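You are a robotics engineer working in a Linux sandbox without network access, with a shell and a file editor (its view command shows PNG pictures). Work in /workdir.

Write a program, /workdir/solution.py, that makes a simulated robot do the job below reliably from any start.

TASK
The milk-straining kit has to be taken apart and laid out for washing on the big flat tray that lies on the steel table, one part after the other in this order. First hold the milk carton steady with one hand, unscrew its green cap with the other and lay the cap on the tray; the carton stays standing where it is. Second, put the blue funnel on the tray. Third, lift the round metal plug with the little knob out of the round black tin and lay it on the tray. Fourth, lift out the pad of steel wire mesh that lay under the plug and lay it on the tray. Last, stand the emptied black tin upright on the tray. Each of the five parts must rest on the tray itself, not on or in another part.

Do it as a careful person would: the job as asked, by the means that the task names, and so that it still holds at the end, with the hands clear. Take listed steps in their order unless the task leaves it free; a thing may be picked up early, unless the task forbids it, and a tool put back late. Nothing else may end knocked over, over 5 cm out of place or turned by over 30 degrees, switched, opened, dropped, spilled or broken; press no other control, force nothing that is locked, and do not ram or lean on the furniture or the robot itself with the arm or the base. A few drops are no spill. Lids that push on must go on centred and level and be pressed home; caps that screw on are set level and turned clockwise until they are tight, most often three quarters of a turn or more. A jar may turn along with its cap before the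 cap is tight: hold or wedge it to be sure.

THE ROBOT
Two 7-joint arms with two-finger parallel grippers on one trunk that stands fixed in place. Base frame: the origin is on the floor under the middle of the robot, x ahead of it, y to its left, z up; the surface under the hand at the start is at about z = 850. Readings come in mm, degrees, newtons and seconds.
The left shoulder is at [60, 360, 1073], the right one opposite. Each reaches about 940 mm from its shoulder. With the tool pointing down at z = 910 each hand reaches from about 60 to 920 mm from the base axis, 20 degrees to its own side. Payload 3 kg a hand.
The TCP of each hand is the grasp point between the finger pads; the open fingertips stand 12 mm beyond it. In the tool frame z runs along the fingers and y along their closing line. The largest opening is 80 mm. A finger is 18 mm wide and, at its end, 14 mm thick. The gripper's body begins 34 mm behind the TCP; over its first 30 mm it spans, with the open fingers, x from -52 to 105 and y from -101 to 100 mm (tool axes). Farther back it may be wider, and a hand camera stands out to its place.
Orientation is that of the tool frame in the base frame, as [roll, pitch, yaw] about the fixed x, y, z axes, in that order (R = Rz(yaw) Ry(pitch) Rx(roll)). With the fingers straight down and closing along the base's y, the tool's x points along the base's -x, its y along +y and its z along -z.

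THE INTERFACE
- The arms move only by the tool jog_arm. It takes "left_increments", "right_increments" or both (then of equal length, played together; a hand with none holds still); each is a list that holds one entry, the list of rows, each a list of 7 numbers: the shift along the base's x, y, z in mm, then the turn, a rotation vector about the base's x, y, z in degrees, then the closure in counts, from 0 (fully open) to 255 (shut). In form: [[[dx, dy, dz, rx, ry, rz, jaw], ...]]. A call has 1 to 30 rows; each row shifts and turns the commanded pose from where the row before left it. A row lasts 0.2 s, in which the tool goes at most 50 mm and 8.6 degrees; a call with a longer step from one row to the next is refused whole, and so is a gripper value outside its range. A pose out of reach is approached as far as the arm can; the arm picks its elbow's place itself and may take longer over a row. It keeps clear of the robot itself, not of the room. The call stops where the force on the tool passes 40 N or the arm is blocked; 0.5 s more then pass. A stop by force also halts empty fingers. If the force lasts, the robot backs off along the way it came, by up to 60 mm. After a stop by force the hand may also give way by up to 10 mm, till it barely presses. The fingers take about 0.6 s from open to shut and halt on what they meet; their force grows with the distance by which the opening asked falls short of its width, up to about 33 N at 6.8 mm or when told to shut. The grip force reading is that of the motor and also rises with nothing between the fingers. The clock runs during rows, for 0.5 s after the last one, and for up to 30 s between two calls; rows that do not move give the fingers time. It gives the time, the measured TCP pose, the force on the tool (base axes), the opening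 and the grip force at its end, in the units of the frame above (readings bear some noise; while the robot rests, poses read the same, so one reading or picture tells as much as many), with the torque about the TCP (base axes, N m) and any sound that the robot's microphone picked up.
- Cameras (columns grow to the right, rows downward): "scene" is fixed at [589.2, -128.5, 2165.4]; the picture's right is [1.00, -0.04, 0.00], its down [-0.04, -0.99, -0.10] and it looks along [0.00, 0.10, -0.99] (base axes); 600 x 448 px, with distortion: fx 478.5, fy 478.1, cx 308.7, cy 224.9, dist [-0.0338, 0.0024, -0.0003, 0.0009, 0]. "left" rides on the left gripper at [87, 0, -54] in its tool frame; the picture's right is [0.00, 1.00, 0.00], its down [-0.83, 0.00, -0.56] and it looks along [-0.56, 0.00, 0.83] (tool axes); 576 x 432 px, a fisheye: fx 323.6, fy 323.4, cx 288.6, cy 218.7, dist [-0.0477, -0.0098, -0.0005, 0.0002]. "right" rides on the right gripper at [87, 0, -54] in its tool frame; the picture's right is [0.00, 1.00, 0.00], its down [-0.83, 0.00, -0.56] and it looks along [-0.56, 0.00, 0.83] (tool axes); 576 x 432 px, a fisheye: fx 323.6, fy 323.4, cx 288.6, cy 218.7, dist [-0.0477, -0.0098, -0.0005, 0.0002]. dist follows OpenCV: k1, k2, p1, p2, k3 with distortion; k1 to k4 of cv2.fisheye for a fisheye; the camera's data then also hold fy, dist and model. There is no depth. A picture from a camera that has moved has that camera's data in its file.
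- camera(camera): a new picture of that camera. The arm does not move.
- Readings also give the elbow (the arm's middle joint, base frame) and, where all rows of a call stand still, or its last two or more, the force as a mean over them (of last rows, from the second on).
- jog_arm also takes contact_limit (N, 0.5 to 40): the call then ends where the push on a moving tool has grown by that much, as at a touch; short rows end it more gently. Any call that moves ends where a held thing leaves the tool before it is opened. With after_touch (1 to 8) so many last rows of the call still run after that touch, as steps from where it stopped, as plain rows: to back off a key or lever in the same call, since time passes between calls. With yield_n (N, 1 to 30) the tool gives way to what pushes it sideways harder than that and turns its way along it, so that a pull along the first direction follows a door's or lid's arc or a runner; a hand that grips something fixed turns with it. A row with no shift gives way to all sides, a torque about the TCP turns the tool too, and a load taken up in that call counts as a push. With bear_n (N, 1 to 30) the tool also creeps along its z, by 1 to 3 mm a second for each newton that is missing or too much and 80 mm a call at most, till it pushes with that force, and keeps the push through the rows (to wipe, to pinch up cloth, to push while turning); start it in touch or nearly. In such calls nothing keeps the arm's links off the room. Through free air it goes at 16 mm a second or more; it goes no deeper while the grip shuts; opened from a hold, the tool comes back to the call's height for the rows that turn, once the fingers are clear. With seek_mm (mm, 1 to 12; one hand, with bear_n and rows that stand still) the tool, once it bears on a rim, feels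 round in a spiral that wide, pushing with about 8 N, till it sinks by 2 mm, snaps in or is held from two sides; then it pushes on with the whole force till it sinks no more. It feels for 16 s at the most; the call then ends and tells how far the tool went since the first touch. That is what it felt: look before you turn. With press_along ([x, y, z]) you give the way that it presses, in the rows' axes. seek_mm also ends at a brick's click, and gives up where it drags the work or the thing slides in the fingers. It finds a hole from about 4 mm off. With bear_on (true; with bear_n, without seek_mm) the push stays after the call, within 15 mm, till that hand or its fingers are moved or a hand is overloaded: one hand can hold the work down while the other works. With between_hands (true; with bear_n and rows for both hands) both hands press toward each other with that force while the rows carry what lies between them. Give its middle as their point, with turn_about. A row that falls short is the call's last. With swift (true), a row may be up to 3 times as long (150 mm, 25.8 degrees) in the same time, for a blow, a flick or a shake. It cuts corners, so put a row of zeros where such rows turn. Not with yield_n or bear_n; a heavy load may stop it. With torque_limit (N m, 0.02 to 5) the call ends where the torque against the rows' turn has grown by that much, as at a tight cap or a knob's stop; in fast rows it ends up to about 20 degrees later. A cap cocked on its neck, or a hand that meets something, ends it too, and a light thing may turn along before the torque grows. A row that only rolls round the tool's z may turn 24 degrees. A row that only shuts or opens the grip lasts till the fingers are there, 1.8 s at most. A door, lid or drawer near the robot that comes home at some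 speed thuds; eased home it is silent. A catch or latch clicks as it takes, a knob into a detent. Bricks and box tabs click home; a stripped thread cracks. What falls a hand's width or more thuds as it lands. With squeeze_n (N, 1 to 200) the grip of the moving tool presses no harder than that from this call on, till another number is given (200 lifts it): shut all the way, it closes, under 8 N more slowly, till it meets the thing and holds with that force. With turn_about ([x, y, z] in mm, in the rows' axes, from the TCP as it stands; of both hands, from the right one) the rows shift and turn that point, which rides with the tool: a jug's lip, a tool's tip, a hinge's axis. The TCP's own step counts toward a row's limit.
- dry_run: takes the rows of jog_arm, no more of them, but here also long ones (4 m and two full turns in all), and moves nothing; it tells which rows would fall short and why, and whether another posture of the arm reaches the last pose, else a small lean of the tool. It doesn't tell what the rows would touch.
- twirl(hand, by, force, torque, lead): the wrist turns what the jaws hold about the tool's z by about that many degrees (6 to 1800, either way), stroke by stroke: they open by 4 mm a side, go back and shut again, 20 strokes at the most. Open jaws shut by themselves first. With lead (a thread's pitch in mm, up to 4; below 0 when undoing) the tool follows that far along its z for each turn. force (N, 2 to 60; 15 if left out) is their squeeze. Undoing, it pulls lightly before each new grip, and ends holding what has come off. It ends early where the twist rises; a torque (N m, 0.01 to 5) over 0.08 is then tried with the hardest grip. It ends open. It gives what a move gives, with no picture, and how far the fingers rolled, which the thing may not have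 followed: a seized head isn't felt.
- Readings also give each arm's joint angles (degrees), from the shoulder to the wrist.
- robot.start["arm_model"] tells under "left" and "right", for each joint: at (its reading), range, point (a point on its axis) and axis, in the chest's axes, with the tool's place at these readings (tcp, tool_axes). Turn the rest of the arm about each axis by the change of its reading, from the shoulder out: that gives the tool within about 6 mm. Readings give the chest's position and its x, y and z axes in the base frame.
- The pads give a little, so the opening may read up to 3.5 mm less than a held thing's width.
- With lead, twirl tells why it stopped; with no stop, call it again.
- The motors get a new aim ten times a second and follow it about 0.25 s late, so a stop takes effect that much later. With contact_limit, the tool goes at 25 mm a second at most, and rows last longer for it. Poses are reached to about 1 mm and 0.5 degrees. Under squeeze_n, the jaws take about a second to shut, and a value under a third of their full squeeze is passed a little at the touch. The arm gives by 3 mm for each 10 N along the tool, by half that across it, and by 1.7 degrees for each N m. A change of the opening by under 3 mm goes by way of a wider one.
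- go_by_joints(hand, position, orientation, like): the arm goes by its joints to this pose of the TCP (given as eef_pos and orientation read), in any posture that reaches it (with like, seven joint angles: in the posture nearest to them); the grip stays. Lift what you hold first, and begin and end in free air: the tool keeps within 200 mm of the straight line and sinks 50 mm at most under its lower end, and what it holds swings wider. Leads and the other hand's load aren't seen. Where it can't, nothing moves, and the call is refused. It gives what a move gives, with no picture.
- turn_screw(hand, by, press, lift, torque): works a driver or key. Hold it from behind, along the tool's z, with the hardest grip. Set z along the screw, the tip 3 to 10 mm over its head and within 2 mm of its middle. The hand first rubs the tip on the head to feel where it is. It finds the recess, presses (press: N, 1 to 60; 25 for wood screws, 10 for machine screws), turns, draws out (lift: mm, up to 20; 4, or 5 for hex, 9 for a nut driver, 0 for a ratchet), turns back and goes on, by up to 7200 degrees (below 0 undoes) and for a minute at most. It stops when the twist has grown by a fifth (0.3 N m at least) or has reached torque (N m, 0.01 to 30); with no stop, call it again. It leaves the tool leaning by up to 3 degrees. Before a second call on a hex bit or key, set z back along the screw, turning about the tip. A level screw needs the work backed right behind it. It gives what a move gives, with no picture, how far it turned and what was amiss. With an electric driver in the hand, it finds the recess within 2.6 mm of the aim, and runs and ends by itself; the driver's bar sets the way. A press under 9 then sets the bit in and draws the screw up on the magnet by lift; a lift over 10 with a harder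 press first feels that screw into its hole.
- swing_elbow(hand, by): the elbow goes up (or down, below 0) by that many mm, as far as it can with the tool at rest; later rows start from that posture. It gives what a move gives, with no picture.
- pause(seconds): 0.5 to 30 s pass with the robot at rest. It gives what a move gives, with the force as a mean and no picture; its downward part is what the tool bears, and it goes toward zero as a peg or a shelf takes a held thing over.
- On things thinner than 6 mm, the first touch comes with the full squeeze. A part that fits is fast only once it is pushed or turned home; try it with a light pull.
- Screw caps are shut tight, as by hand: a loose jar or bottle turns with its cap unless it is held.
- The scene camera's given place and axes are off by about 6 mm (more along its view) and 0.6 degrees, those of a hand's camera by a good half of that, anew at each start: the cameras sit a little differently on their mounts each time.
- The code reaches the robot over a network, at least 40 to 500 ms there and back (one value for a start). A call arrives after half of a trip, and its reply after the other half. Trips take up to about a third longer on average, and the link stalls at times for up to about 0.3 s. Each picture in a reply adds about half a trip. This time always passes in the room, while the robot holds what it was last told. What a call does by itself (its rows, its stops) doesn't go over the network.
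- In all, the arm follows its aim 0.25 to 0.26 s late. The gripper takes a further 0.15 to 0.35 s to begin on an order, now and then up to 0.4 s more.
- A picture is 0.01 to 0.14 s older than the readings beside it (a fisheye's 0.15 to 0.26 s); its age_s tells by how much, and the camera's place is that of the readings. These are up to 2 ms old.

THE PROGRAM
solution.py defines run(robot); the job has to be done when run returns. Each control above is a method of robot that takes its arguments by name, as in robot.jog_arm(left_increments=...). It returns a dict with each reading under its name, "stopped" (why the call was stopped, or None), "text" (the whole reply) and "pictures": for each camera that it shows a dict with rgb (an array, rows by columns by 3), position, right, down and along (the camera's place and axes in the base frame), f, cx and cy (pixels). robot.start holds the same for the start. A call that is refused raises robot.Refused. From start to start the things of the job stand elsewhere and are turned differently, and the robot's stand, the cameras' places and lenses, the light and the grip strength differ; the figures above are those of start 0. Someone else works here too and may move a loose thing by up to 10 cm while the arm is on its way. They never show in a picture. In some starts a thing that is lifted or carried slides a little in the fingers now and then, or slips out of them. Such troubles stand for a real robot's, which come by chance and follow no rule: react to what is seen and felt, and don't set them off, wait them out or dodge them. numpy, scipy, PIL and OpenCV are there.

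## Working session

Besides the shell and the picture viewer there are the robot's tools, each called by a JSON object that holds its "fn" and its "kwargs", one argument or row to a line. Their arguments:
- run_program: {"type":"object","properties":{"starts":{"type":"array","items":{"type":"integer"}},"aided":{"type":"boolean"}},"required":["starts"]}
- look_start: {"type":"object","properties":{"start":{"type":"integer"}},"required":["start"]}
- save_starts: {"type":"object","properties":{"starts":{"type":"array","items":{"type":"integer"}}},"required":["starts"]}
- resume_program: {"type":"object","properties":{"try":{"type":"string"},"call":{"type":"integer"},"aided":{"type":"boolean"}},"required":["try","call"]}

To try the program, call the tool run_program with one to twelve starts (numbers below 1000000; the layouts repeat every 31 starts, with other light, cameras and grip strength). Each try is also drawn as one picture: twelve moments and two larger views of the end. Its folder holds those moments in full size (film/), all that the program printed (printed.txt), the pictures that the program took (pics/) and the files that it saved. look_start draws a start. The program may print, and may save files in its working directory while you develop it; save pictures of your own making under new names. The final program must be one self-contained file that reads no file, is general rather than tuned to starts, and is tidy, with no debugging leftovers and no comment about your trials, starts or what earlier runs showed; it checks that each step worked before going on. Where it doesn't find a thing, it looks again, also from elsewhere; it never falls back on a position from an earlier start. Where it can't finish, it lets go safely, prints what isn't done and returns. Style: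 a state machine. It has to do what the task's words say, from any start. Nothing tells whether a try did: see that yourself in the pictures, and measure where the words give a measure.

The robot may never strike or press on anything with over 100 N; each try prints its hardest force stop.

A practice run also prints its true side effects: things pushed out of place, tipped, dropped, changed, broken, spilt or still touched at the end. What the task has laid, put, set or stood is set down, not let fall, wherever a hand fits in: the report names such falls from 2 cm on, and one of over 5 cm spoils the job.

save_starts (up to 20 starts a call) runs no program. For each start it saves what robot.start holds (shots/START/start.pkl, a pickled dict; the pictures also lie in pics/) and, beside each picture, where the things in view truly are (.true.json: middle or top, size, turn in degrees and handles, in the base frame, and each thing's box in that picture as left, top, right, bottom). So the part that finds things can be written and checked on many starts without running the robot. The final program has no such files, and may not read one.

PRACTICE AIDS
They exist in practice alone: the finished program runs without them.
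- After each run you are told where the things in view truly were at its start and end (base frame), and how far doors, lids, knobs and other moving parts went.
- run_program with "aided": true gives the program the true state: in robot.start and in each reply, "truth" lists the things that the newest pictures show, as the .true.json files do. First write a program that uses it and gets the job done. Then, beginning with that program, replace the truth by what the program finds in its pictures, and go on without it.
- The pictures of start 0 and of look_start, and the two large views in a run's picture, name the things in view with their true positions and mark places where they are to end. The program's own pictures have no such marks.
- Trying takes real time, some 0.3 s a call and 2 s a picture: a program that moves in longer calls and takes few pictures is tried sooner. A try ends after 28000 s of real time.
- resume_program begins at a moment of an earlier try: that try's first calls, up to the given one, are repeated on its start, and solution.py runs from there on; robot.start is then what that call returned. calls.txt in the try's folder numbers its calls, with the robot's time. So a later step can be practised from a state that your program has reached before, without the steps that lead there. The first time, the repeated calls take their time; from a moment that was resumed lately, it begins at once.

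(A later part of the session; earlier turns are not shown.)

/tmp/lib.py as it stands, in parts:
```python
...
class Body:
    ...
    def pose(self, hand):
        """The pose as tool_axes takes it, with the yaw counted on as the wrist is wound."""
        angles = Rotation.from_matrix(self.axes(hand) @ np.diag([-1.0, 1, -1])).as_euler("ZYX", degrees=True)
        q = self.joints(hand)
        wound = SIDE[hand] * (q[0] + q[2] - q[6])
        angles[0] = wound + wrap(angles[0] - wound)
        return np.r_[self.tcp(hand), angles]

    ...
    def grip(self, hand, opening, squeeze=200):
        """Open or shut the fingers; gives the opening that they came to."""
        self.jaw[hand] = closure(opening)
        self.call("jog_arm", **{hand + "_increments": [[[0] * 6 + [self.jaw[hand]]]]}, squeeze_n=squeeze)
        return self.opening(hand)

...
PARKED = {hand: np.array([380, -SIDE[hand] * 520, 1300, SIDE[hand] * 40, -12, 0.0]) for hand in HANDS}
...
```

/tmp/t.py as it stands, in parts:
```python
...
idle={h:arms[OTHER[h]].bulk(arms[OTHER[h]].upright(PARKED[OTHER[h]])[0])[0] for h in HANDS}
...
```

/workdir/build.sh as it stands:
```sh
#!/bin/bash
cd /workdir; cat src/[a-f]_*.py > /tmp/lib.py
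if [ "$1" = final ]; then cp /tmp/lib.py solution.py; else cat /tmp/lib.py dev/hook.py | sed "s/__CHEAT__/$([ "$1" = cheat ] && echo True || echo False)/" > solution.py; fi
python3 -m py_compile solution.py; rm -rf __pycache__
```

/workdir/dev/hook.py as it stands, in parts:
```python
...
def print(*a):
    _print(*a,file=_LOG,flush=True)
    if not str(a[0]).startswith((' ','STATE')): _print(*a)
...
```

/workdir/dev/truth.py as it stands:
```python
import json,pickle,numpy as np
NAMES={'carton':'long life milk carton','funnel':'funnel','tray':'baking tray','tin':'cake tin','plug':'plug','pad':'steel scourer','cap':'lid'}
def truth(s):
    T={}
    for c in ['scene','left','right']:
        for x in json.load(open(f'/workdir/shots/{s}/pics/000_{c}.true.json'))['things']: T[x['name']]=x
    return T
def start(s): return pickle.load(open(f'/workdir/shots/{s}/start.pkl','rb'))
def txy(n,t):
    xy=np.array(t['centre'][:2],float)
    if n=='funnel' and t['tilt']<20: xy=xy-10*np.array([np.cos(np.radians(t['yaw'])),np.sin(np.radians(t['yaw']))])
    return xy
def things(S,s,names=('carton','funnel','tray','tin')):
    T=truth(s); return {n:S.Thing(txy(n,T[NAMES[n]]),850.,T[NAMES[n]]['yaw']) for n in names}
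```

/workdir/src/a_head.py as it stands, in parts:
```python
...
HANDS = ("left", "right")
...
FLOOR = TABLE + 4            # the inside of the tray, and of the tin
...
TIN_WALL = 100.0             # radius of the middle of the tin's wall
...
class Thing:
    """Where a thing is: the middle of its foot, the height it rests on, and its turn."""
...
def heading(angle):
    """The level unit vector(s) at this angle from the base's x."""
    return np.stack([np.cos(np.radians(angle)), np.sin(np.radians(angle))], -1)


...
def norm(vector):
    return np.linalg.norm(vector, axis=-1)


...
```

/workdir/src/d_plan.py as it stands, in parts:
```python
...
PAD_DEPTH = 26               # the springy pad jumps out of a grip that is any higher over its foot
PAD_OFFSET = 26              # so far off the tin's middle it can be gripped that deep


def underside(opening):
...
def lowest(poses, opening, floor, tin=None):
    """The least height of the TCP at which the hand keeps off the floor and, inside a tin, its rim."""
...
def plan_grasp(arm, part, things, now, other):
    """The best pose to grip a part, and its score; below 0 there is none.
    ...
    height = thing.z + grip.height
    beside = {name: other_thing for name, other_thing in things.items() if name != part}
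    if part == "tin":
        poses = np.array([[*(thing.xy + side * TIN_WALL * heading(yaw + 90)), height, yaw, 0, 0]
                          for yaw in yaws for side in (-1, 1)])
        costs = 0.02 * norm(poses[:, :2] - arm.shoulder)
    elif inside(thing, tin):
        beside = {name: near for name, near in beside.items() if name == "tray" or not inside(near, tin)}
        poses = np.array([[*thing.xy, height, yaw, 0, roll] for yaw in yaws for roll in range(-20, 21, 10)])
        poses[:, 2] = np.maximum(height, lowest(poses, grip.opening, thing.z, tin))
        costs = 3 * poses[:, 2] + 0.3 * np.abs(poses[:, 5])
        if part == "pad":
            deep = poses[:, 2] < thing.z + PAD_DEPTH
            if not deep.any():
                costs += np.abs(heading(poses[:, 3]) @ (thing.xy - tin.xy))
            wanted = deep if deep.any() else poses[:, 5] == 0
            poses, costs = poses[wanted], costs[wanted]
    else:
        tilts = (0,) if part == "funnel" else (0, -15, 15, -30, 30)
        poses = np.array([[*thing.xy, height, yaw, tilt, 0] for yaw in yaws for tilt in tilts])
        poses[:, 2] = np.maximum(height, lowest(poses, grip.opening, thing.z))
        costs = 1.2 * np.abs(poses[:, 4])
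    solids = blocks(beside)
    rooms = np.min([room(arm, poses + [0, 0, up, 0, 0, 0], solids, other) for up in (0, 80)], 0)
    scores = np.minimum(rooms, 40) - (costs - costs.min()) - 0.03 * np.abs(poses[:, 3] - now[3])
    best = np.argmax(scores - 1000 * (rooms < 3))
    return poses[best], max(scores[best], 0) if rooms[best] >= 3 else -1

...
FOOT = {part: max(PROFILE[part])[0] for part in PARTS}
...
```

```bash
cd /workdir; cat src/f_job.py
```

```text
# ---------------------------------------------------------------------------- the job

PARKED = {hand: np.array([380, -SIDE[hand] * 520, 1300, SIDE[hand] * 40, -12, 0.0]) for hand in HANDS}
LOOKOUTS = [(330, 230, 1330, 0, 0), (420, 200, 1330, 0, 30), (560, 210, 1280, 0, 0), (330, 330, 1250, -35, 10)]
TRUSTED = {"carton": 0.35, "cap": 0.35, "funnel": 0.35, "plug": 0.45, "pad": 0.5, "tin": 0.4, "tray": 0.35}
PATIENCE = 12                # so often a state may be entered for one part

Load = namedtuple("Load", "hand part offset balls")


class Job:
    """The state machine: each state is a method that returns the next state."""

    def __init__(self, robot):
        self.body = Body(robot)
        self.arms = self.body.arms
        self.things = {}         # where everything rests, as last seen
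        self.done = set()        # the parts that were laid on the tray
        self.hold = None         # set while a hand is at the carton
        self.load = None         # set while a part is in a hand
        self.hand = None         # the hand that works on the present part
        self.pose = None         # the pose in which that hand is to grip it
        self.tray_mark = None    # the tray as the fixed camera sees it

    @property
    def part(self):
        return next((part for part in PARTS if part not in self.done), None)

    def run(self):
        state, visits = self.survey, Counter()
        while state:
            visits[state, self.part] += 1
            try:
                state = state() if visits[state, self.part] <= PATIENCE else self.give_up
            except Trouble as trouble:
                print(f"{state.__name__} ({self.part}): {trouble}")
                state = self.recover

    # ---- moving about

    def travel(self, hand, goal):
        load = self.load.balls if self.load and self.load.hand == hand else None
        path = plan_path(self.arms[hand], self.body.pose(hand), goal, self.things, self.body.other(hand), load)
        if path is None:
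            raise Trouble(f"no clear way for the {hand} hand")
        self.body.follow(hand, path, 42 if load is None else 28)

    def park(self, hand):
        pose = PARKED[hand]
        if self.load and self.load.hand == hand:
            pose = np.r_[pose[:2], TRAVEL, pose[3], self.body.pose(hand)[4:]]
        if norm(self.body.tcp(hand) - pose[:3]) > 20:
            self.travel(hand, pose)

    def lookout(self, hand, x, y, z, yaw, tilt):
        """A picture from high over the table; the figures are those for the left hand."""
        pose = np.array([x, -SIDE[hand] * y, z, -SIDE[hand] * yaw, tilt, 0.0])
        if "tray" in self.things:
            self.travel(hand, pose)
        else:
            self.body.follow(hand, [pose])
        return self.body.view(hand)

    def take_up(self, part, by):
        """Lift the gripped part and make sure that it has come along."""
        pose, thing = self.body.pose(self.hand), self.things.pop(part)
        foot = np.r_[thing.xy, thing.z]
        self.load = Load(self.hand, part, (foot - pose[:3]) @ turn("z", pose[3]), load_balls(part, foot, pose))
        self.body.rise(self.hand, by, step=10)
        self.check_load()

    def holds(self, part):
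        return GRIPS[part].least < self.body.opening(self.hand) < GRIPS[part].most

    def check_load(self):
        if not self.holds(self.load.part):
            raise Trouble(f"the {self.load.part} is no longer in the hand")

    def let_go(self):
        """Open the fingers and note where the part must be."""
        pose, load = self.body.pose(self.hand), self.load
        xy = (pose[:3] + turn("z", pose[3]) @ load.offset)[:2]
        self.things[load.part] = Thing(xy, rest_height(load.part, xy, self.things))
        self.load = None
        self.body.grip(self.hand, GRIPS[load.part].opening)

    # ---- looking

    def look_at(self, hand, target, height=1200):
        """A picture from above a point."""
        pose = plan_look(self.arms[hand], target, height, self.body.pose(hand), blocks(self.things),
                         self.body.other(hand))
        if pose is None:
            raise Trouble(f"the {hand} hand has no view of {np.round(target)}")
        self.body.jaw[hand] = closure(80)
        self.travel(hand, pose)
        return self.body.view(hand)

    def look_at_thing(self, hand, name):
        thing = self.things[name]
        return self.look_at(hand, np.r_[thing.xy, thing.z + LOOKS[name][2]], 1250 if name == "carton" else 1200)

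    def nearest_hand(self, xy):
        """The hand for a look at a place, with the other one out of its way."""
        hand = min(HANDS, key=lambda hand: abs(norm(xy - self.arms[hand].shoulder) - 480))
        self.park(OTHER[hand])
        return hand

    def note(self, name, found):
        """Keep a fit if it is good; gives how far the thing is from where it was thought to be."""
        if found.score < TRUSTED[name]:
            return None
        before = self.things.get(name, found.thing)
        self.things[name] = found.thing
        return norm(found.thing.xy - before.xy)

    def spot(self, view, name, reach=115):
        """Find a thing again near its last place, as note does."""
        found = refine(view, name, self.things[name], reach)
        if found.thing and name != "carton":
            z = rest_height(name, found.thing.xy, self.things)
            if z != found.thing.z:
                found = refine(view, name, Thing(found.thing.xy, z), 30)
        return self.note(name, found)

    def glance(self, view, names):
        """Bring up to date those of the things that happen to be in full view."""
        for name in names:
            if name in self.things and norm(self.things[name].xy - view.eye[:2]) < 300:
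                found = refine(view, name, self.things[name], 115)
                if found.seen > 0.8 and found.score > 0.5:
                    self.note(name, found)

    def seek(self, name):
        """Look for a thing that is not at its last place: all round there, then from the lookouts."""
        last = self.things[name].xy
        for offset in [(0, 0), *(190 * heading(np.arange(0, 360, 90)))]:
            target = np.r_[np.clip(last + offset, [280, -600], [950, 600]), TABLE]
            view = self.look_at(self.nearest_hand(target[:2]), target, 1280)
            if self.note(name, search(view, name)) is not None:
                return
        for lookout in LOOKOUTS:
            for hand in HANDS:
                self.park(OTHER[hand])
                if self.note(name, search(self.lookout(hand, *lookout), name)) is not None:
                    return
        raise Trouble(f"the {name} is nowhere to be seen")

    # ---- states

    def survey(self):
        """Find the tray, the carton, the funnel and the tin."""
        for hand in HANDS:
            self.body.view(hand, self.body.robot.start["pictures"][hand])
        views, found = [], {}
        for lookout in LOOKOUTS:
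            views += [self.lookout(hand, *lookout) for hand in HANDS]
            found = {name: max((search(view, name) for view in views), key=lambda fit: fit.score)
                     for name in PATCHES}
            found["tray"] = search_tray(views)
            if all(fit.score >= TRUSTED[name] for name, fit in found.items()):
                for name, fit in found.items():
                    self.note(name, fit)
                self.tray_mark = search_tray([self.body.overview()], self.things["tray"]).thing
                return self.next_step
        raise Trouble("not seen: " + ", ".join(name for name in found if found[name].score < TRUSTED[name]))

    def next_step(self):
        if not self.things:
            return self.survey
        if self.hold:
            return self.leave_carton
        if self.load:
            return self.place
        if self.part is None:
            return self.inspect
        return self.pick if "cap" in self.things else self.reach_carton

    def reach_carton(self):
        """Look at the carton and bring one hand to its side."""
        hand = self.nearest_hand(self.things["carton"].xy)
        view = self.look_at_thing(hand, "carton")
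        moved = self.spot(view, "carton")
        if moved is None:
            self.seek("carton")
        if moved is None or moved > 30:
            raise Trouble("the carton was not where it had been")
        if not capped(view, self.things["carton"]):
            self.things["cap"] = Thing(self.things["carton"].xy)
            raise Trouble("the cap is not on the carton")
        self.glance(view, ("funnel", "tin"))
        self.park(hand)
        for hold in plan_holds(self.arms, self.things):
            arm = self.arms[hold.hand]
            for height in SWING_HEIGHTS if hold.score > 0 else ():
                q, slack = arm.inverse(np.r_[hold.back[:2], height], hold.axes, hold.joints)
                way = plan_swing(arm, self.body.joints(hold.hand), q[0], blocks(self.things),
                                 self.body.other(hold.hand))
                if slack[0] > 2 and way is not None:
                    self.hold, self.hand = hold, OTHER[hold.hand]
                    self.body.swing(hold.hand, way)
                    if self.body.feel(hold.hand, hold.back, hold.axes, step=10, touch=4):
                        raise Trouble("something is in the way beside the carton")
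                    return self.hold_carton
        raise Trouble("no way to hold the carton")

    def hold_carton(self):
        """See from above that the carton is still there, then close the fingers on it."""
        hand, before = self.hold.hand, self.things["carton"]
        moved = self.spot(self.look_at_thing(self.hand, "carton"), "carton")
        carton = self.things["carton"]
        twist = wrap(carton.yaw - before.yaw, 180)
        if moved is None or moved > 10 or abs(twist) > 5:
            raise Trouble("the carton has moved")
        shift, axes = np.r_[carton.xy - before.xy, 0], turn("z", twist) @ self.hold.axes
        self.hold = self.hold._replace(back=self.hold.back + shift, axes=axes)
        self.body.slide(hand, self.hold.back, axes)
        if self.body.feel(hand, self.hold.tcp + shift, axes, step=3, touch=2):
            raise Trouble("the fingers met something on the way to the carton")
        if not 54 < self.body.grip(hand, 0, squeeze=25) < 66:
            raise Trouble("the fingers did not close on the carton")
        return self.unscrew

    def unscrew(self):
        """Turn the cap off the held carton and lift it clear."""
        hand = self.hand
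        if self.spot(self.body.view(hand), "carton", 20) is None:
            raise Trouble("the held carton is not seen")
        xy = self.things["carton"].xy
        yaws = yaws_for(self.arms[hand], xy)[1:-1]
        pose = np.r_[xy, CAP_GRIP, min(yaws, key=lambda yaw: abs(yaw - self.body.pose(hand)[3])), 0, 0]
        self.body.jaw[hand] = closure(GRIPS["cap"].opening)
        self.travel(hand, pose + [0, 0, 55, 0, 0, 0])
        self.body.slide(hand, pose[:3] + [0, 0, 18], tool_axes(pose))
        if self.body.feel(hand, pose[:3], tool_axes(pose)):
            raise Trouble("the fingers met something over the cap")
        if not any(self.body.unscrew(hand) for _ in range(3)):
            raise Trouble("the cap did not come off")
        self.things["cap"] = Thing(self.body.tcp(hand)[:2], self.body.tcp(hand)[2] - 13)
        self.take_up("cap", 30)
        self.body.follow(hand, [np.r_[self.body.tcp(hand), pose[3:]]])       # unwind the wrist
        return self.place

    def leave_carton(self):
        """Open the holding hand and take it away."""
        hand, arm = self.hold.hand, self.arms[self.hold.hand]
        self.body.grip(hand, 80)
        if self.body.tcp(hand)[2] < self.hold.back[2] + 5:
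            self.body.slide(hand, self.hold.back, self.hold.axes, step=10)
        self.park(OTHER[hand])
        home = arm.upright(PARKED[hand])[0][0]
        for height in SWING_HEIGHTS:
            self.body.slide(hand, np.r_[self.body.tcp(hand)[:2], height], step=30)
            way = plan_swing(arm, self.body.joints(hand), home, blocks(self.things), self.body.other(hand))
            if way is not None:
                self.body.swing(hand, way)
                self.hold = None
                return self.next_step
        raise Trouble("no way back from the carton")

    def plan_layout(self, hand, barred=()):
        """Spots on the tray for the parts that are still to go there, the present one by this hand."""
        hands = {self.part: [hand]}
        for part in PARTS:
            if part not in self.done and part != self.part:
                hands[part] = able_hands(self.arms, self.things.get(part, self.things.get("tin")))
        return plan_layout(self.arms, self.things, hands, barred)

    def choose_grasp(self, hands=HANDS):
        """The hand and pose that suit the part and its way to the tray best."""
        options = []
        for hand in hands:
            other = self.arms[OTHER[hand]]
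            idle = other.bulk(other.upright(PARKED[OTHER[hand]])[0])[0]
            pose, score = plan_grasp(self.arms[hand], self.part, self.things, self.body.pose(hand), idle)
            if score >= 0:
                far = 2 * norm(pose[:2] - self.arms[hand].shoulder) + norm(pose[:3] - self.body.tcp(hand))
                options.append((score - 8 * self.plan_layout(hand)[1] - 0.02 * far, hand, pose))
        if not options:
            raise Trouble(f"neither hand can get at the {self.part}")
        return max(options, key=lambda option: option[0])[1:]

    def pick(self):
        """Look at the next part from above, and again from just over it."""
        part = self.part
        if part not in self.things:
            self.things["pad"] = Thing(self.things["tin"].xy, FLOOR)
            self.things["plug"] = Thing(self.things["tin"].xy, FLOOR + 35)
        try:
            hand = self.choose_grasp()[0]
        except Trouble:
            hand = self.nearest_hand(self.things[part].xy)
        self.hand = hand
        self.park(OTHER[hand])
        view = self.look_at_thing(hand, part)
        self.update_surroundings(view)
        moved = self.spot(view, part)
        if moved is None:
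            self.seek(part)
        if moved is None or moved > 30:
            raise Trouble(f"the {part} was not where it had been")
        self.pose = self.choose_grasp([hand])[1]
        thing = self.things[part]
        self.travel(hand, np.r_[self.pose[:2], max(self.pose[2] + 50, TABLE + 115), self.pose[3:5], 0])
        found = refine(self.body.view(hand), part, thing, 115)
        if found.score < TRUSTED[part] or norm(found.thing.xy - thing.xy) > 8:
            self.note(part, found)
            raise Trouble(f"the {part} has moved")
        return self.slide_pad if part == "pad" and self.pose[2] > thing.z + PAD_DEPTH else self.grasp

    def update_surroundings(self, view):
        """Look at the carton and the tin; what lies in the tin has gone along with it."""
        before = self.things["tin"]
        self.glance(view, [name for name in ("carton", "tin") if name != self.part])
        for name in ("plug", "pad"):
            if name in self.things and inside(self.things[name], before):
                self.things[name].xy = self.things[name].xy + self.things["tin"].xy - before.xy

    def reach_down(self):
        """Bring the open fingers down round the part."""
        hand, pose = self.hand, self.pose
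        self.body.jaw[hand] = closure(GRIPS[self.part].opening)
        self.body.slide(hand, np.r_[pose[:2], self.body.tcp(hand)[2] - 10], tool_axes(pose), step=3)
        if self.body.feel(hand, pose[:3], tool_axes(pose)) and self.body.tcp(hand)[2] > pose[2] + 6:
            raise Trouble(f"the fingers met something over the {self.part}")

    def slide_pad(self):
        """Slide the pad across the tin's floor to where the hand can get deep enough to grip it."""
        hand, pad, tin = self.hand, self.things["pad"], self.things["tin"]
        self.reach_down()
        out, across = pad.xy - tin.xy, heading(self.pose[3] + 90)
        pushed = abs(out @ heading(self.pose[3])) < 6      # by one finger; else both must hold it lightly
        goal = tin.xy + PAD_OFFSET * (np.copysign(1, out @ across) * across if pushed else out / norm(out))
        self.body.grip(hand, 70 if pushed else 61)
        goal_tcp = np.r_[goal + 3 * pushed * heading(bearing(goal - pad.xy)), tin.z + 43]
        for _ in range(5):
            with suppress(Slip):
                self.body.slide(hand, goal_tcp, step=3, touch=12)
                break
        pad.xy = goal
        self.body.grip(hand, 80)
        self.body.rise(hand, 60)
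        return self.pick

    def grasp(self):
        """Grip the part and lift it."""
        hand, part = self.hand, self.part
        self.reach_down()
        self.body.grip(hand, 0, GRIPS[part].squeeze)
        if not self.holds(part):
            raise Trouble(f"the fingers did not close on the {part}")
        if part == "plug" and self.things[part].z > FLOOR:
            self.things["pad"].xy = self.things[part].xy
        self.take_up(part, 25)
        return self.place

    def plan_setdown(self):
        """A pose in which the load rests on a free spot of the tray, and the way to just over it, if any."""
        hand, arm, barred = self.hand, self.arms[self.hand], []
        now, other = self.body.pose(hand), self.body.other(hand)
        solids = blocks(self.things)
        lean = np.round(now[4:] / 5) * 5 * (self.part != "pad")      # a part is put down as it was taken up
        for _ in range(2 if self.hold else 12):
            spots, crowding = self.plan_layout(hand, barred)
            if crowding > 60:
                break
            spot = np.r_[spots[self.part], FLOOR]
            poses = np.array([[*(spot - turn("z", yaw) @ self.load.offset), yaw, *lean]
                              for yaw in yaws_for(arm, spot[:2])])
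            rooms = room(arm, poses, solids, other)
            scores = np.minimum(rooms, 40) - 0.05 * np.abs(poses[:, 3] - now[3])
            scores -= 0.3 * np.maximum(norm(poses[:, :2] - arm.shoulder) - 740, 0)
            for i in np.argsort(-scores)[:3]:
                over = poses[i] + [0, 0, 30, 0, 0, 0]
                path = plan_path(arm, now, over, self.things, other, self.load.balls) if rooms[i] > 12 else None
                if path is not None:
                    return poses[i], path
            barred.append(spot[:2])
        return None, None

    def tray_moved(self):
        """Look at the tray with the fixed camera; if it has been moved, so has what lies on it."""
        views, mark, tray = [self.body.overview()], self.tray_mark, self.things["tray"]
        if mark is None:
            return False
        stayed, found = fit_tray(views, mark.xy, 12, mark.yaw + np.arange(-2, 3), 4), search_tray(views, mark)
        if found.score < 1.15 * stayed.score + 0.02:
            return False
        shift, twist = found.thing.xy - mark.xy, wrap(found.thing.yaw - mark.yaw, 180)
        for part in self.done:
            self.things[part].xy = tray.xy + shift + turn("z", twist)[:2, :2] @ (self.things[part].xy - tray.xy)
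        self.things["tray"], self.tray_mark = Thing(tray.xy + shift, TABLE, tray.yaw + twist), found.thing
        return True

    def place(self):
        """Carry the load to the tray and set it down."""
        hand, part = self.hand, self.load.part
        pose, path = self.plan_setdown()
        if path is None and self.hold:
            return self.leave_carton
        if path is None:
            raise Trouble(f"no spot on the tray for the {part}")
        self.body.follow(hand, path, step=28)
        self.check_load()
        if self.tray_moved():
            raise Trouble("the tray has moved")
        soft = part == "pad"
        landed = self.body.feel(hand, pose[:3] + [0, 0, 8 if soft else -8], tool_axes(pose),
                                step=2, touch=6 if part == "tin" else 2.5)
        self.check_load()
        if not landed and not soft:
            raise Trouble(f"the {part} did not touch the tray")
        self.let_go()
        self.body.rise(hand, 60)
        return self.confirm

    def confirm(self):
        """See that the part lies on the tray."""
        self.body.grip(self.hand, 80)
        if self.spot(self.body.view(self.hand), self.part, 40) is None or not on_tray(self.part, self.things):
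            raise Trouble(f"the {self.part} is not seen to lie on the tray")
        self.done.add(self.part)
        return self.next_step

    def inspect(self):
        """Look over the whole tray once more; a part that is amiss is done again."""
        for hand in HANDS:
            self.park(hand)
        views = [self.lookout(hand, *LOOKOUTS[0]) for hand in HANDS]
        self.note("tray", search_tray(views, self.things["tray"]))
        for part in PARTS:
            if all(self.spot(view, part, 15) is None for view in views):
                hand = self.nearest_hand(self.things[part].xy)
                if self.spot(self.look_at_thing(hand, part), part) is None:
                    self.done.discard(part)
        self.done = {part for part in self.done if on_tray(part, self.things)}
        if self.part:
            raise Trouble("a part does not lie on the tray")
        return self.finish

    def finish(self):
        for hand in HANDS:
            self.park(hand)
        print("All five parts lie on the tray.")

    def recover(self):
        """After a setback: go on with a part that is still held, else get the hand clear."""
        hand = self.hand
        if self.load:
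            self.body.grip(hand, 0, GRIPS[self.load.part].squeeze)
            if self.holds(self.load.part):
                self.body.rise(hand, 15)
                return self.place
            self.let_go()
        elif hand and self.body.opening(hand) < GRIPS[self.part or "pad"].opening - 3:
            self.body.grip(hand, GRIPS[self.part or "pad"].opening)
        if hand and self.body.tcp(hand)[2] < CAP_TOP + 40:
            self.body.rise(hand, 60 if self.body.tcp(hand)[2] < TABLE + 150 else 35)
        return self.next_step

    def give_up(self):
        """Put down what is held, take the hands away and tell what is not done."""
        def put_down():
            if self.load:
                self.body.feel(self.hand, np.r_[self.body.tcp(self.hand)[:2], TABLE - self.load.offset[2] - 3])
                self.let_go()
            if self.hand:
                self.body.rise(self.hand, 50)

        for step in (put_down, lambda: self.hold and self.leave_carton(),
                     lambda: self.things and self.park("left"), lambda: self.things and self.park("right")):
            try:
                step()
            except Trouble as trouble:
                print(trouble)
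        print("Not laid on the tray:", ", ".join(part for part in PARTS if part not in self.done))


def run(robot):
    Job(robot).run()
```

```bash
cd /workdir; cat /tmp/t.py; ls runs | tail -30
```

```text
import sys,glob; sys.path[:0]=['/tmp','/workdir/dev']
from ov import *
from lib import *
import truth as T, time
np.set_printoptions(precision=0,suppress=True,linewidth=170)
d=load(sorted(glob.glob('runs/014_start17/v*pad.pkl'))[-1]); th={k:Thing(*v) for k,v in d['things'].items()}
st=T.start(17); arms={h:Arm(st,h) for h in HANDS}
idle={h:arms[OTHER[h]].bulk(arms[OTHER[h]].upright(PARKED[OTHER[h]])[0])[0] for h in HANDS}
for h in HANDS: print(h,plan_grasp(arms[h],'pad',th,PARKED[h],idle[h]))
for r in (0,5,10,15,18,21,26,32,36,40,45,50,62):
    out=[]
    for a in (0,67,140,215,290):
        th['pad']=Thing(th['tin'].xy+r*heading(a),FLOOR); p,s=plan_grasp(arms['left'],'pad',th,PARKED['left'],idle['left']); out.append(f'z{p[2]:.0f} r{p[5]:.0f} x{abs(heading(p[3])@(r*heading(a))):.0f} s{s:.0f}')
    print(r,out)
014_start15
014_start16
014_start17
014_start18
014_start19
014_start2
014_start3
014_start7
014_start9
015_start16
016_start14
017_start16
018_start12
018_start14
018_start16
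018_start17
018_start18
018_start2
018_start7
018_start9
019_start12
019_start14
019_start16
019_start18
019_start8
020_start12
020_start14
020_start16
020_start18
020_start9
```

```bash
cd /workdir; python3 - <<'P'
import re
p='src/d_plan.py'; s=open(p).read()
old=s[s.index("        poses = np.array([[*thing.xy, height, yaw, 0, roll] for yaw in yaws for roll in range(-20, 21, 10)])"):s.index("    else:\n        tilts = (0,)")]
new='''        out = thing.xy - tin.xy
        out *= min(1, (TIN_WALL - 8 - FOOT[part]) / (norm(out) + 1e-9))
        poses = np.array([[*(tin.xy + out), height, yaw, 0, roll] for yaw in yaws for roll in range(-20, 21, 10)])
        poses[:, 2] = np.maximum(height, lowest(poses, grip.opening, thing.z, tin))
        costs = 3 * poses[:, 2] + 0.3 * np.abs(poses[:, 5])
        if part == "pad":
            wanted = poses[:, 2] < thing.z + PAD_DEPTH
            if not wanted.any():
                wanted = (poses[:, 5] == 0) & (poses[:, 2] < tin.z + OVER_RIM)
                poses[:, 2], costs = tin.z + OVER_RIM, 2 * np.abs(heading(poses[:, 3]) @ out)
            poses, costs = poses[wanted], costs[wanted]
'''
s=s.replace(old,new)
s=s.replace("PAD_OFFSET = 26              # so far off the tin's middle it can be gripped that deep\n","PAD_OFFSET = 26              # so far off the tin's middle it can be gripped that deep\nOVER_RIM = 43                # with the TCP so far over the tin's foot, a level hand clears its rim\n")
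open(p,'w').write(s)
p='src/f_job.py'; s=open(p).read()
s=s.replace("tin.z + 43]","self.pose[2]]")
open(p,'w').write(s)
P
./build.sh; python3 /tmp/t.py
```

```text
left (array([524., 190., 866.,  10.,  15.,   0.]), 0)
right (array([524., 190., 866., 185., -15.,   0.]), 0)
0 ['z893 r0 x0 s22', 'z893 r0 x0 s22', 'z893 r0 x0 s22', 'z893 r0 x0 s22', 'z893 r0 x0 s22']
5 ['z893 r0 x0 s24', 'z893 r0 x0 s22', 'z893 r0 x1 s17', 'z893 r0 x0 s20', 'z893 r0 x0 s23']
10 ['z893 r0 x1 s28', 'z893 r0 x1 s22', 'z893 r0 x1 s14', 'z893 r0 x1 s18', 'z893 r0 x1 s25']
15 ['z877 r10 x3 s11', 'z877 r10 x5 s31', 'z877 r-10 x2 s35', 'z877 r-10 x3 s35', 'z877 r-10 x3 s18']
18 ['z877 r10 x8 s18', 'z877 r10 x7 s31', 'z877 r-10 x2 s33', 'z877 r-10 x8 s37', 'z877 r-10 x8 s26']
21 ['z877 r10 x9 s20', 'z877 r10 x13 s37', 'z877 r-10 x3 s31', 'z877 r-10 x10 s36', 'z877 r-10 x10 s27']
26 ['z877 r10 x17 s30', 'z877 r10 x16 s37', 'z877 r-10 x3 s28', 'z877 r-10 x18 s36', 'z877 r-10 x18 s37']
32 ['z877 r10 x22 s34', 'z878 r10 x20 s38', 'z878 r-10 x12 s26', 'z877 r-10 x22 s34', 'z877 r-10 x22 s40']
36 ['z878 r10 x24 s37', 'z879 r10 x23 s36', 'z879 r-10 x22 s23', 'z878 r-10 x25 s32', 'z878 r-10 x25 s40']
40 ['z879 r-10 x29 s26', 'z879 r10 x30 s4', 'z893 r0 x37 s-1', 'z893 r0 x35 s5', 'z893 r0 x35 s38']
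45 ['z893 r0 x43 s39', 'z893 r0 x43 s24', 'z893 r0 x44 s-1', 'z893 r0 x43 s4', 'z893 r0 x43 s40']
50 ['z893 r0 x50 s38', 'z893 r0 x49 s26', 'z893 r0 x49 s-1', 'z893 r0 x49 s2', 'z893 r0 x50 s39']
62 ['z893 r0 x62 s35', 'z893 r0 x62 s26', 'z893 r0 x62 s-1', 'z893 r0 x62 s-1', 'z893 r0 x62 s39']
```

```bash
cd /workdir; python3 - <<'P'
p='src/d_plan.py'; s=open(p).read()
old=s[s.index("            wanted = poses[:, 2] < thing.z + PAD_DEPTH\n"):s.index("    else:\n        tilts = (0,)")]
new='''            deep = poses[:, 2] < thing.z + PAD_DEPTH
            astride = ~deep & (poses[:, 5] == 0) & (poses[:, 2] < tin.z + OVER_RIM)
            poses[astride, 2] = tin.z + OVER_RIM
            costs[astride] = 3 * poses[astride, 2] + np.abs(heading(poses[astride, 3]) @ out)
            poses, costs = poses[deep | astride], costs[deep | astride]
'''
s=s.replace(old,new)
open(p,'w').write(s)
P
./build.sh; cat >> /tmp/t.py <<'P'
print(th)
for r in (40,50,60):
  th['pad']=Thing(th['tin'].xy+r*heading(140),FLOOR)
  for h in HANDS: print(r,h,plan_grasp(arms[h],'pad',th,PARKED[h],idle[h]))
P
python3 /tmp/t.py
```

```text
left (array([524., 190., 866.,  10.,  15.,   0.]), 0)
right (array([524., 190., 866., 185., -15.,   0.]), 0)
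0 ['z893 r0 x0 s22', 'z893 r0 x0 s22', 'z893 r0 x0 s22', 'z893 r0 x0 s22', 'z893 r0 x0 s22']
5 ['z893 r0 x0 s24', 'z893 r0 x0 s22', 'z893 r0 x1 s17', 'z893 r0 x0 s20', 'z893 r0 x0 s23']
10 ['z893 r0 x1 s28', 'z893 r0 x1 s22', 'z893 r0 x1 s14', 'z893 r0 x1 s18', 'z893 r0 x1 s25']
15 ['z877 r10 x3 s11', 'z877 r10 x5 s31', 'z877 r-10 x2 s35', 'z877 r-10 x3 s35', 'z877 r-10 x3 s18']
18 ['z877 r10 x8 s18', 'z877 r10 x7 s31', 'z877 r-10 x2 s33', 'z877 r-10 x8 s37', 'z877 r-10 x8 s26']
21 ['z877 r10 x9 s20', 'z877 r10 x13 s37', 'z877 r-10 x3 s31', 'z877 r-10 x10 s36', 'z877 r-10 x10 s27']
26 ['z877 r10 x17 s30', 'z877 r10 x16 s37', 'z877 r-10 x3 s28', 'z877 r-10 x18 s36', 'z877 r-10 x18 s37']
32 ['z877 r10 x22 s34', 'z878 r10 x20 s38', 'z878 r-10 x12 s26', 'z877 r-10 x22 s34', 'z877 r-10 x22 s40']
36 ['z878 r10 x24 s37', 'z879 r10 x23 s36', 'z879 r-10 x22 s23', 'z878 r-10 x25 s32', 'z878 r-10 x25 s40']
40 ['z879 r-10 x29 s26', 'z879 r10 x30 s4', 'z893 r0 x37 s-1', 'z893 r0 x35 s5', 'z893 r0 x35 s38']
45 ['z893 r0 x43 s39', 'z893 r0 x43 s24', 'z893 r0 x44 s-1', 'z893 r0 x43 s4', 'z893 r0 x43 s40']
50 ['z893 r0 x50 s38', 'z893 r0 x49 s26', 'z893 r0 x49 s-1', 'z893 r0 x49 s2', 'z893 r0 x50 s39']
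62 ['z893 r0 x62 s35', 'z893 r0 x62 s26', 'z893 r0 x62 s-1', 'z893 r0 x62 s-1', 'z893 r0 x62 s39']
{'carton': Thing(xy=array([448.,  60.]), z=850.0, yaw=np.float64(-56.5), lying=False), 'tin': Thing(xy=array([372., 250.]), z=850.0, yaw=0.0, lying=False), 'tray': Thing(xy=array([884.,  -9.]), z=850.0, yaw=np.float64(6.5), lying=False), 'cap': Thing(xy=array([663., -83.]), z=854.0, yaw=0.0, lying=False), 'funnel': Thing(xy=array([683.,  66.]), z=854.0, yaw=0.0, lying=False), 'plug': Thing(xy=array([806., 126.]), z=854.0, yaw=0.0, lying=False), 'pad': Thing(xy=array([394., 192.]), z=854.0, yaw=0.0, lying=False)}
40 left (array([342., 276., 893., -17.,   0.,   0.]), -1)
40 right (array([342., 276., 893., 111.,   0.,   0.]), np.float64(37.867465818601296))
50 left (array([334., 282., 893., -31.,   0.,   0.]), -1)
50 right (array([334., 282., 893., -38.,   0.,   0.]), np.float64(37.65619845793546))
60 left (array([329., 286., 893., -45.,   0.,   0.]), -1)
60 right (array([329., 286., 893., -37.,   0.,   0.]), np.float64(37.67966674806751))
```

```bash
cd /workdir; sed -i 's/(TIN_WALL - 8 - FOOT\[part\])/(TIN_WALL - 12 - FOOT[part])/' src/d_plan.py; ./build.sh
```

```text
(no output)
```

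{"fn": "run_program", "kwargs": {
  "starts": [16,17,20,21,22,23,24,25,26,27,28,29],
  "aided": true
}}

```text
start 16: the program ran to its end; ended at 365 s after 133 calls; force stops 0; side effects: none; picture: runs/021_start16/film.png
truly, at the start (base frame, mm): long life milk carton middle [371.0, -72.0, 951.0], turned 156.0 degrees; funnel middle [497.0, -225.0, 912.0], turned 96.0 degrees; baking tray middle [838.0, -128.0, 860.0], turned 92.0 degrees; plug middle [370.0, 250.0, 902.0], turned -90.0 degrees; steel scourer middle [370.0, 250.0, 871.0], turned -90.0 degrees; cake tin middle [370.0, 250.0, 887.0], turned -90.0 degrees; lid middle [371.0, -72.0, 1051.0], turned 156.0 degrees; pastry brush middle [620.0, 400.0, 855.0], turned -78.0 degrees; deep steel basin middle [452.0, -490.0, 889.0], turned -90.0 degrees
truly, at the end (base frame, mm): long life milk carton middle [371.0, -72.0, 951.0], turned 156.0 degrees; funnel middle [814.0, -298.0, 916.0], turned 98.0 degrees; baking tray middle [838.0, -129.0, 860.0], turned 92.0 degrees; plug middle [726.0, 73.0, 867.0], turned -173.0 degrees; steel scourer middle [730.0, -143.0, 871.0], turned -73.0 degrees; cake tin middle [858.0, 4.0, 891.0], turned -24.0 degrees; deep steel basin middle [452.0, -490.0, 889.0], turned -90.0 degrees
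All five parts lie on the tray.
END {'cap', 'funnel', 'plug', 'tin', 'pad'}

start 17: the program ran to its end; ended at 317 s after 150 calls; force stops 0; side effects: none; picture: runs/021_start17/film.png
truly, at the start (base frame, mm): long life milk carton middle [451.0, 65.0, 951.0], turned 125.0 degrees; funnel middle [278.0, -207.0, 912.0], turned -95.0 degrees; baking tray middle [872.0, 0.0, 860.0], turned -173.0 degrees; plug middle [370.0, 250.0, 902.0], turned -90.0 degrees; steel scourer middle [370.0, 250.0, 871.0], turned -90.0 degrees; cake tin middle [370.0, 250.0, 887.0], turned -90.0 degrees; lid middle [451.0, 65.0, 1051.0], turned 125.0 degrees; pastry brush middle [620.0, 400.0, 855.0], turned -78.0 degrees
truly, at the end (base frame, mm): long life milk carton middle [451.0, 65.0, 951.0], turned 125.0 degrees; funnel middle [683.0, -126.0, 916.0], turned -96.0 degrees; baking tray middle [871.0, -2.0, 860.0], turned -173.0 degrees; plug middle [785.0, 113.0, 867.0], turned -92.0 degrees; steel scourer middle [674.0, 129.0, 871.0], turned -81.0 degrees; cake tin middle [878.0, -49.0, 891.0], turned -99.0 degrees; deep steel basin middle [452.0, -490.0, 889.0], turned -90.0 degrees
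leave_carton (cap): the part slipped from the left hand
inspect (None): no clear way for the right hand
All five parts lie on the tray.
END {'pad', 'funnel', 'plug', 'tin', 'cap'}

start 20: the program ran to its end; ended at 318 s after 135 calls; force stops 1, the hardest at 40 N; side effects: none; picture: runs/021_start20/film.png
truly, at the start (base frame, mm): long life milk carton middle [400.0, -71.0, 951.0], turned 178.0 degrees; funnel middle [451.0, -274.0, 912.0], turned 151.0 degrees; baking tray middle [870.0, -132.0, 860.0], turned -176.0 degrees; plug middle [320.0, 200.0, 902.0], turned -90.0 degrees; steel scourer middle [320.0, 200.0, 871.0], turned -90.0 degrees; cake tin middle [320.0, 200.0, 887.0], turned -90.0 degrees; lid middle [400.0, -71.0, 1051.0], turned 178.0 degrees; pastry brush middle [570.0, 350.0, 855.0], turned -78.0 degrees
truly, at the end (base frame, mm): long life milk carton middle [400.0, -70.0, 951.0], turned 178.0 degrees; funnel middle [680.0, -239.0, 916.0], turned 150.0 degrees; baking tray middle [870.0, -132.0, 860.0], turned -176.0 degrees; plug middle [650.0, -90.0, 867.0], turned -91.0 degrees; steel scourer middle [776.0, -50.0, 871.0], turned -96.0 degrees; cake tin middle [909.0, -180.0, 891.0], turned -113.0 degrees; deep steel basin middle [402.0, -540.0, 889.0], turned -90.0 degrees
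All five parts lie on the tray.
END {'cap', 'plug', 'tin', 'funnel', 'pad'}

start 21: the program ran to its end; ended at 319 s after 129 calls; force stops 0; side effects: none; picture: runs/021_start21/film.png
truly, at the start (base frame, mm): long life milk carton middle [510.0, -29.0, 951.0], turned -138.0 degrees; funnel middle [440.0, -371.0, 912.0], turned 170.0 degrees; baking tray middle [800.0, -110.0, 860.0], turned -90.0 degrees; plug middle [420.0, 150.0, 902.0], turned -90.0 degrees; steel scourer middle [420.0, 150.0, 871.0], turned -90.0 degrees; cake tin middle [420.0, 150.0, 887.0], turned -90.0 degrees; lid middle [510.0, -29.0, 1051.0], turned -138.0 degrees
truly, at the end (base frame, mm): long life milk carton middle [509.0, -28.0, 951.0], turned -138.0 degrees; funnel middle [819.0, -283.0, 916.0], turned 163.0 degrees; baking tray middle [800.0, -110.0, 860.0], turned -90.0 degrees; plug middle [692.0, 89.0, 867.0], turned -98.0 degrees; steel scourer middle [706.0, -79.0, 871.0], turned -79.0 degrees; cake tin middle [857.0, 39.0, 891.0], turned -111.0 degrees; deep steel basin middle [502.0, -590.0, 889.0], turned -90.0 degrees
All five parts lie on the tray.
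END {'cap', 'funnel', 'tin', 'pad', 'plug'}

start 22: the program ran to its end; ended at 432 s after 187 calls; force stops 1, the hardest at 40 N; side effects: none; picture: runs/021_start22/film.png
truly, at the start (base frame, mm): long life milk carton middle [337.0, -105.0, 951.0], turned -78.0 degrees; funnel middle [502.0, -182.0, 912.0], turned 59.0 degrees; baking tray middle [800.0, -60.0, 860.0], turned -90.0 degrees; plug middle [420.0, 200.0, 902.0], turned -90.0 degrees; steel scourer middle [420.0, 200.0, 871.0], turned -90.0 degrees; cake tin middle [420.0, 200.0, 887.0], turned -90.0 degrees; lid middle [337.0, -105.0, 1051.0], turned -78.0 degrees
truly, at the end (base frame, mm): long life milk carton middle [336.0, -105.0, 951.0], turned -79.0 degrees; funnel middle [824.0, -224.0, 916.0], turned 62.0 degrees; baking tray middle [800.0, -60.0, 860.0], turned -90.0 degrees; plug middle [677.0, 148.0, 867.0], turned -84.0 degrees; steel scourer middle [703.0, -73.0, 871.0], turned -110.0 degrees; cake tin middle [841.0, 72.0, 891.0], turned -58.0 degrees; deep steel basin middle [502.0, -540.0, 889.0], turned -90.0 degrees
place (tin): the part slipped from the left hand
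pick (tin): the tin was not where it had been
pick (tin): the tin has moved
place (tin): the part slipped from the left hand
pick (tin): the tin was not where it had been
pick (tin): the tin has moved
place (tin): the tin did not touch the tray
place (tin): the tin did not touch the tray
place (tin): the tin did not touch the tray
place (tin): the tin did not touch the tray
All five parts lie on the tray.
END {'funnel', 'plug', 'cap', 'pad', 'tin'}

start 23: the program ran to its end; ended at 298 s after 139 calls; force stops 0; side effects: none; picture: runs/021_start23/film.png
truly, at the start (base frame, mm): long life milk carton middle [532.0, -113.0, 951.0], turned -66.0 degrees; funnel middle [405.0, -283.0, 912.0], turned -172.0 degrees; baking tray middle [800.0, -60.0, 860.0], turned -90.0 degrees; plug middle [420.0, 200.0, 902.0], turned -90.0 degrees; steel scourer middle [420.0, 200.0, 871.0], turned -90.0 degrees; cake tin middle [420.0, 200.0, 887.0], turned -90.0 degrees; lid middle [532.0, -113.0, 1051.0], turned -66.0 degrees
truly, at the end (base frame, mm): long life milk carton middle [532.0, -113.0, 951.0], turned -66.0 degrees; funnel middle [803.0, -235.0, 916.0], turned -180.0 degrees; baking tray middle [800.0, -60.0, 860.0], turned -90.0 degrees; plug middle [684.0, 159.0, 867.0], turned -8.0 degrees; steel scourer middle [811.0, 162.0, 871.0], turned -105.0 degrees; cake tin middle [835.0, -22.0, 891.0], turned 176.0 degrees; deep steel basin middle [502.0, -539.0, 889.0], turned -90.0 degrees
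pick (tin): the tin has moved
pick (tin): the tin has moved
All five parts lie on the tray.
END {'pad', 'plug', 'tin', 'cap', 'funnel'}

start 24: the program ran to its end; ended at 305 s after 131 calls; force stops 0; side effects: none; picture: runs/021_start24/film.png
truly, at the start (base frame, mm): long life milk carton middle [521.0, -294.0, 951.0], turned 72.0 degrees; funnel middle [390.0, -286.0, 912.0], turned 177.0 degrees; baking tray middle [811.0, -122.0, 860.0], turned 89.0 degrees; plug middle [470.0, 150.0, 902.0], turned -90.0 degrees; steel scourer middle [470.0, 150.0, 871.0], turned -90.0 degrees; cake tin middle [470.0, 150.0, 887.0], turned -90.0 degrees; lid middle [521.0, -294.0, 1051.0], turned 71.0 degrees
truly, at the end (base frame, mm): long life milk carton middle [521.0, -294.0, 951.0], turned 71.0 degrees; funnel middle [813.0, -295.0, 916.0], turned 170.0 degrees; baking tray middle [811.0, -122.0, 860.0], turned 89.0 degrees; plug middle [703.0, 75.0, 867.0], turned -86.0 degrees; steel scourer middle [805.0, 93.0, 871.0], turned 160.0 degrees; cake tin middle [816.0, -89.0, 891.0], turned -100.0 degrees; deep steel basin middle [552.0, -589.0, 889.0], turned -90.0 degrees
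pick (pad): the pad was not where it had been
All five parts lie on the tray.
END {'cap', 'pad', 'funnel', 'tin', 'plug'}

start 25: the program ran to its end; ended at 408 s after 199 calls; force stops 0; side effects: none; picture: runs/021_start25/film.png
truly, at the start (base frame, mm): long life milk carton middle [319.0, 13.0, 951.0], turned 48.0 degrees; funnel middle [392.0, -181.0, 912.0], turned -133.0 degrees; baking tray middle [914.0, -38.0, 860.0], turned -171.0 degrees; plug middle [420.0, 250.0, 902.0], turned -90.0 degrees; steel scourer middle [420.0, 250.0, 871.0], turned -90.0 degrees; cake tin middle [420.0, 250.0, 887.0], turned -90.0 degrees; deep steel basin middle [502.0, -489.0, 889.0], turned -90.0 degrees; pastry brush middle [670.0, 400.0, 855.0], turned -78.0 degrees
truly, at the end (base frame, mm): long life milk carton middle [319.0, 13.0, 951.0], turned 48.0 degrees; funnel middle [688.0, 37.0, 916.0], turned -129.0 degrees; baking tray middle [914.0, -38.0, 860.0], turned -171.0 degrees; plug middle [693.0, -102.0, 867.0], turned -20.0 degrees; steel scourer middle [702.0, -192.0, 871.0], turned -45.0 degrees; cake tin middle [878.0, -79.0, 891.0], turned -118.0 degrees; deep steel basin middle [502.0, -489.0, 889.0], turned -90.0 degrees
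pick (pad): the pad was not where it had been
inspect (plug): a part does not lie on the tray
pick (plug): the plug has moved
pick (plug): the plug has moved
pick (plug): the plug has moved
pick (plug): the plug has moved
pick (plug): the plug has moved
pick (plug): the plug has moved
pick (plug): the plug has moved
pick (plug): the plug has moved
pick (plug): the plug has moved
pick (plug): the plug has moved
pick (plug): the plug has moved
Not laid on the tray: plug, pad
END {'tin', 'funnel', 'cap'}

start 26: the program ran to its end; ended at 444 s after 144 calls; force stops 0; side effects: none; picture: runs/021_start26/film.png
truly, at the start (base frame, mm): long life milk carton middle [361.0, 68.0, 951.0], turned 39.0 degrees; funnel middle [401.0, -183.0, 912.0], turned 68.0 degrees; baking tray middle [823.0, -21.0, 860.0], turned 1.0 degrees; plug middle [370.0, 250.0, 902.0], turned -90.0 degrees; steel scourer middle [370.0, 250.0, 871.0], turned -90.0 degrees; cake tin middle [370.0, 250.0, 887.0], turned -90.0 degrees; lid middle [361.0, 68.0, 1051.0], turned 39.0 degrees; pastry brush middle [620.0, 400.0, 855.0], turned -78.0 degrees
truly, at the end (base frame, mm): long life milk carton middle [361.0, 68.0, 951.0], turned 39.0 degrees; funnel middle [650.0, -104.0, 916.0], turned 63.0 degrees; baking tray middle [824.0, -22.0, 860.0], turned 1.0 degrees; plug middle [788.0, 95.0, 867.0], turned -90.0 degrees; steel scourer middle [618.0, 79.0, 871.0], turned -117.0 degrees; cake tin middle [367.0, 255.0, 887.0], turned -92.0 degrees; deep steel basin middle [452.0, -490.0, 889.0], turned -90.0 degrees
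place (tin): no spot on the tray for the tin
place (tin): no spot on the tray for the tin
place (tin): no spot on the tray for the tin
place (tin): no spot on the tray for the tin
place (tin): no spot on the tray for the tin
place (tin): no spot on the tray for the tin
place (tin): no spot on the tray for the tin
place (tin): no spot on the tray for the tin
place (tin): no spot on the tray for the tin
place (tin): no spot on the tray for the tin
place (tin): no spot on the tray for the tin
place (tin): no spot on the tray for the tin
Not laid on the tray: tin
END {'funnel', 'cap', 'plug', 'pad'}

start 27: the program ran to its end; ended at 276 s after 130 calls; force stops 0; side effects: none; picture: runs/021_start27/film.png
truly, at the start (base frame, mm): long life milk carton middle [321.0, 28.0, 951.0], turned -23.0 degrees; funnel middle [489.0, -173.0, 912.0], turned 134.0 degrees; baking tray middle [800.0, -60.0, 860.0], turned -90.0 degrees; plug middle [420.0, 200.0, 902.0], turned -90.0 degrees; steel scourer middle [420.0, 200.0, 871.0], turned -90.0 degrees; cake tin middle [420.0, 200.0, 887.0], turned -90.0 degrees; lid middle [321.0, 28.0, 1051.0], turned -23.0 degrees; pastry brush middle [670.0, 350.0, 855.0], turned -78.0 degrees
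truly, at the end (base frame, mm): long life milk carton middle [321.0, 27.0, 951.0], turned -24.0 degrees; funnel middle [817.0, -216.0, 916.0], turned 138.0 degrees; baking tray middle [800.0, -60.0, 860.0], turned -90.0 degrees; plug middle [669.0, 39.0, 867.0], turned -63.0 degrees; steel scourer middle [694.0, -74.0, 871.0], turned -109.0 degrees; cake tin middle [834.0, 79.0, 891.0], turned -25.0 degrees; deep steel basin middle [502.0, -540.0, 889.0], turned -90.0 degrees
All five parts lie on the tray.
END {'tin', 'cap', 'plug', 'pad', 'funnel'}

start 28: the program ran to its end; ended at 295 s after 132 calls; force stops 0; side effects: none; picture: runs/021_start28/film.png
truly, at the start (base frame, mm): long life milk carton middle [515.0, -26.0, 951.0], turned -176.0 degrees; funnel middle [400.0, -223.0, 912.0], turned -75.0 degrees; baking tray middle [850.0, -10.0, 860.0], turned -90.0 degrees; plug middle [470.0, 250.0, 902.0], turned -90.0 degrees; steel scourer middle [470.0, 250.0, 871.0], turned -90.0 degrees; cake tin middle [470.0, 250.0, 887.0], turned -90.0 degrees; lid middle [515.0, -26.0, 1051.0], turned -176.0 degrees; pastry brush middle [720.0, 400.0, 855.0], turned -78.0 degrees
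truly, at the end (base frame, mm): long life milk carton middle [515.0, -27.0, 951.0], turned -175.0 degrees; funnel middle [802.0, -201.0, 916.0], turned -73.0 degrees; baking tray middle [850.0, -10.0, 860.0], turned -90.0 degrees; plug middle [728.0, 202.0, 867.0], turned -87.0 degrees; steel scourer middle [745.0, -13.0, 871.0], turned -74.0 degrees; cake tin middle [891.0, 129.0, 891.0], turned -121.0 degrees; deep steel basin middle [552.0, -490.0, 889.0], turned -90.0 degrees
pick (funnel): the funnel has moved
All five parts lie on the tray.
END {'pad', 'plug', 'funnel', 'tin', 'cap'}

start 29: the program ran to its end; ended at 303 s after 137 calls; force stops 1, the hardest at 40 N; side effects: none; picture: runs/021_start29/film.png
truly, at the start (base frame, mm): long life milk carton middle [292.0, 55.0, 951.0], turned 10.0 degrees; funnel middle [402.0, -190.0, 912.0], turned -3.0 degrees; baking tray middle [893.0, -37.0, 860.0], turned -164.0 degrees; plug middle [370.0, 250.0, 902.0], turned -90.0 degrees; steel scourer middle [370.0, 250.0, 871.0], turned -90.0 degrees; cake tin middle [370.0, 250.0, 887.0], turned -90.0 degrees; pastry brush middle [620.0, 400.0, 855.0], turned -78.0 degrees; lid middle [292.0, 55.0, 1051.0], turned 10.0 degrees
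truly, at the end (base frame, mm): long life milk carton middle [292.0, 54.0, 951.0], turned 10.0 degrees; funnel middle [740.0, -199.0, 916.0], turned -1.0 degrees; baking tray middle [893.0, -37.0, 860.0], turned -164.0 degrees; plug middle [762.0, 61.0, 867.0], turned -94.0 degrees; steel scourer middle [660.0, 12.0, 871.0], turned -106.0 degrees; cake tin middle [885.0, -60.0, 891.0], turned 30.0 degrees; deep steel basin middle [452.0, -489.0, 889.0], turned -90.0 degrees
pick (funnel): the funnel has moved
All five parts lie on the tray.
END {'pad', 'plug', 'cap', 'funnel', 'tin'}
```

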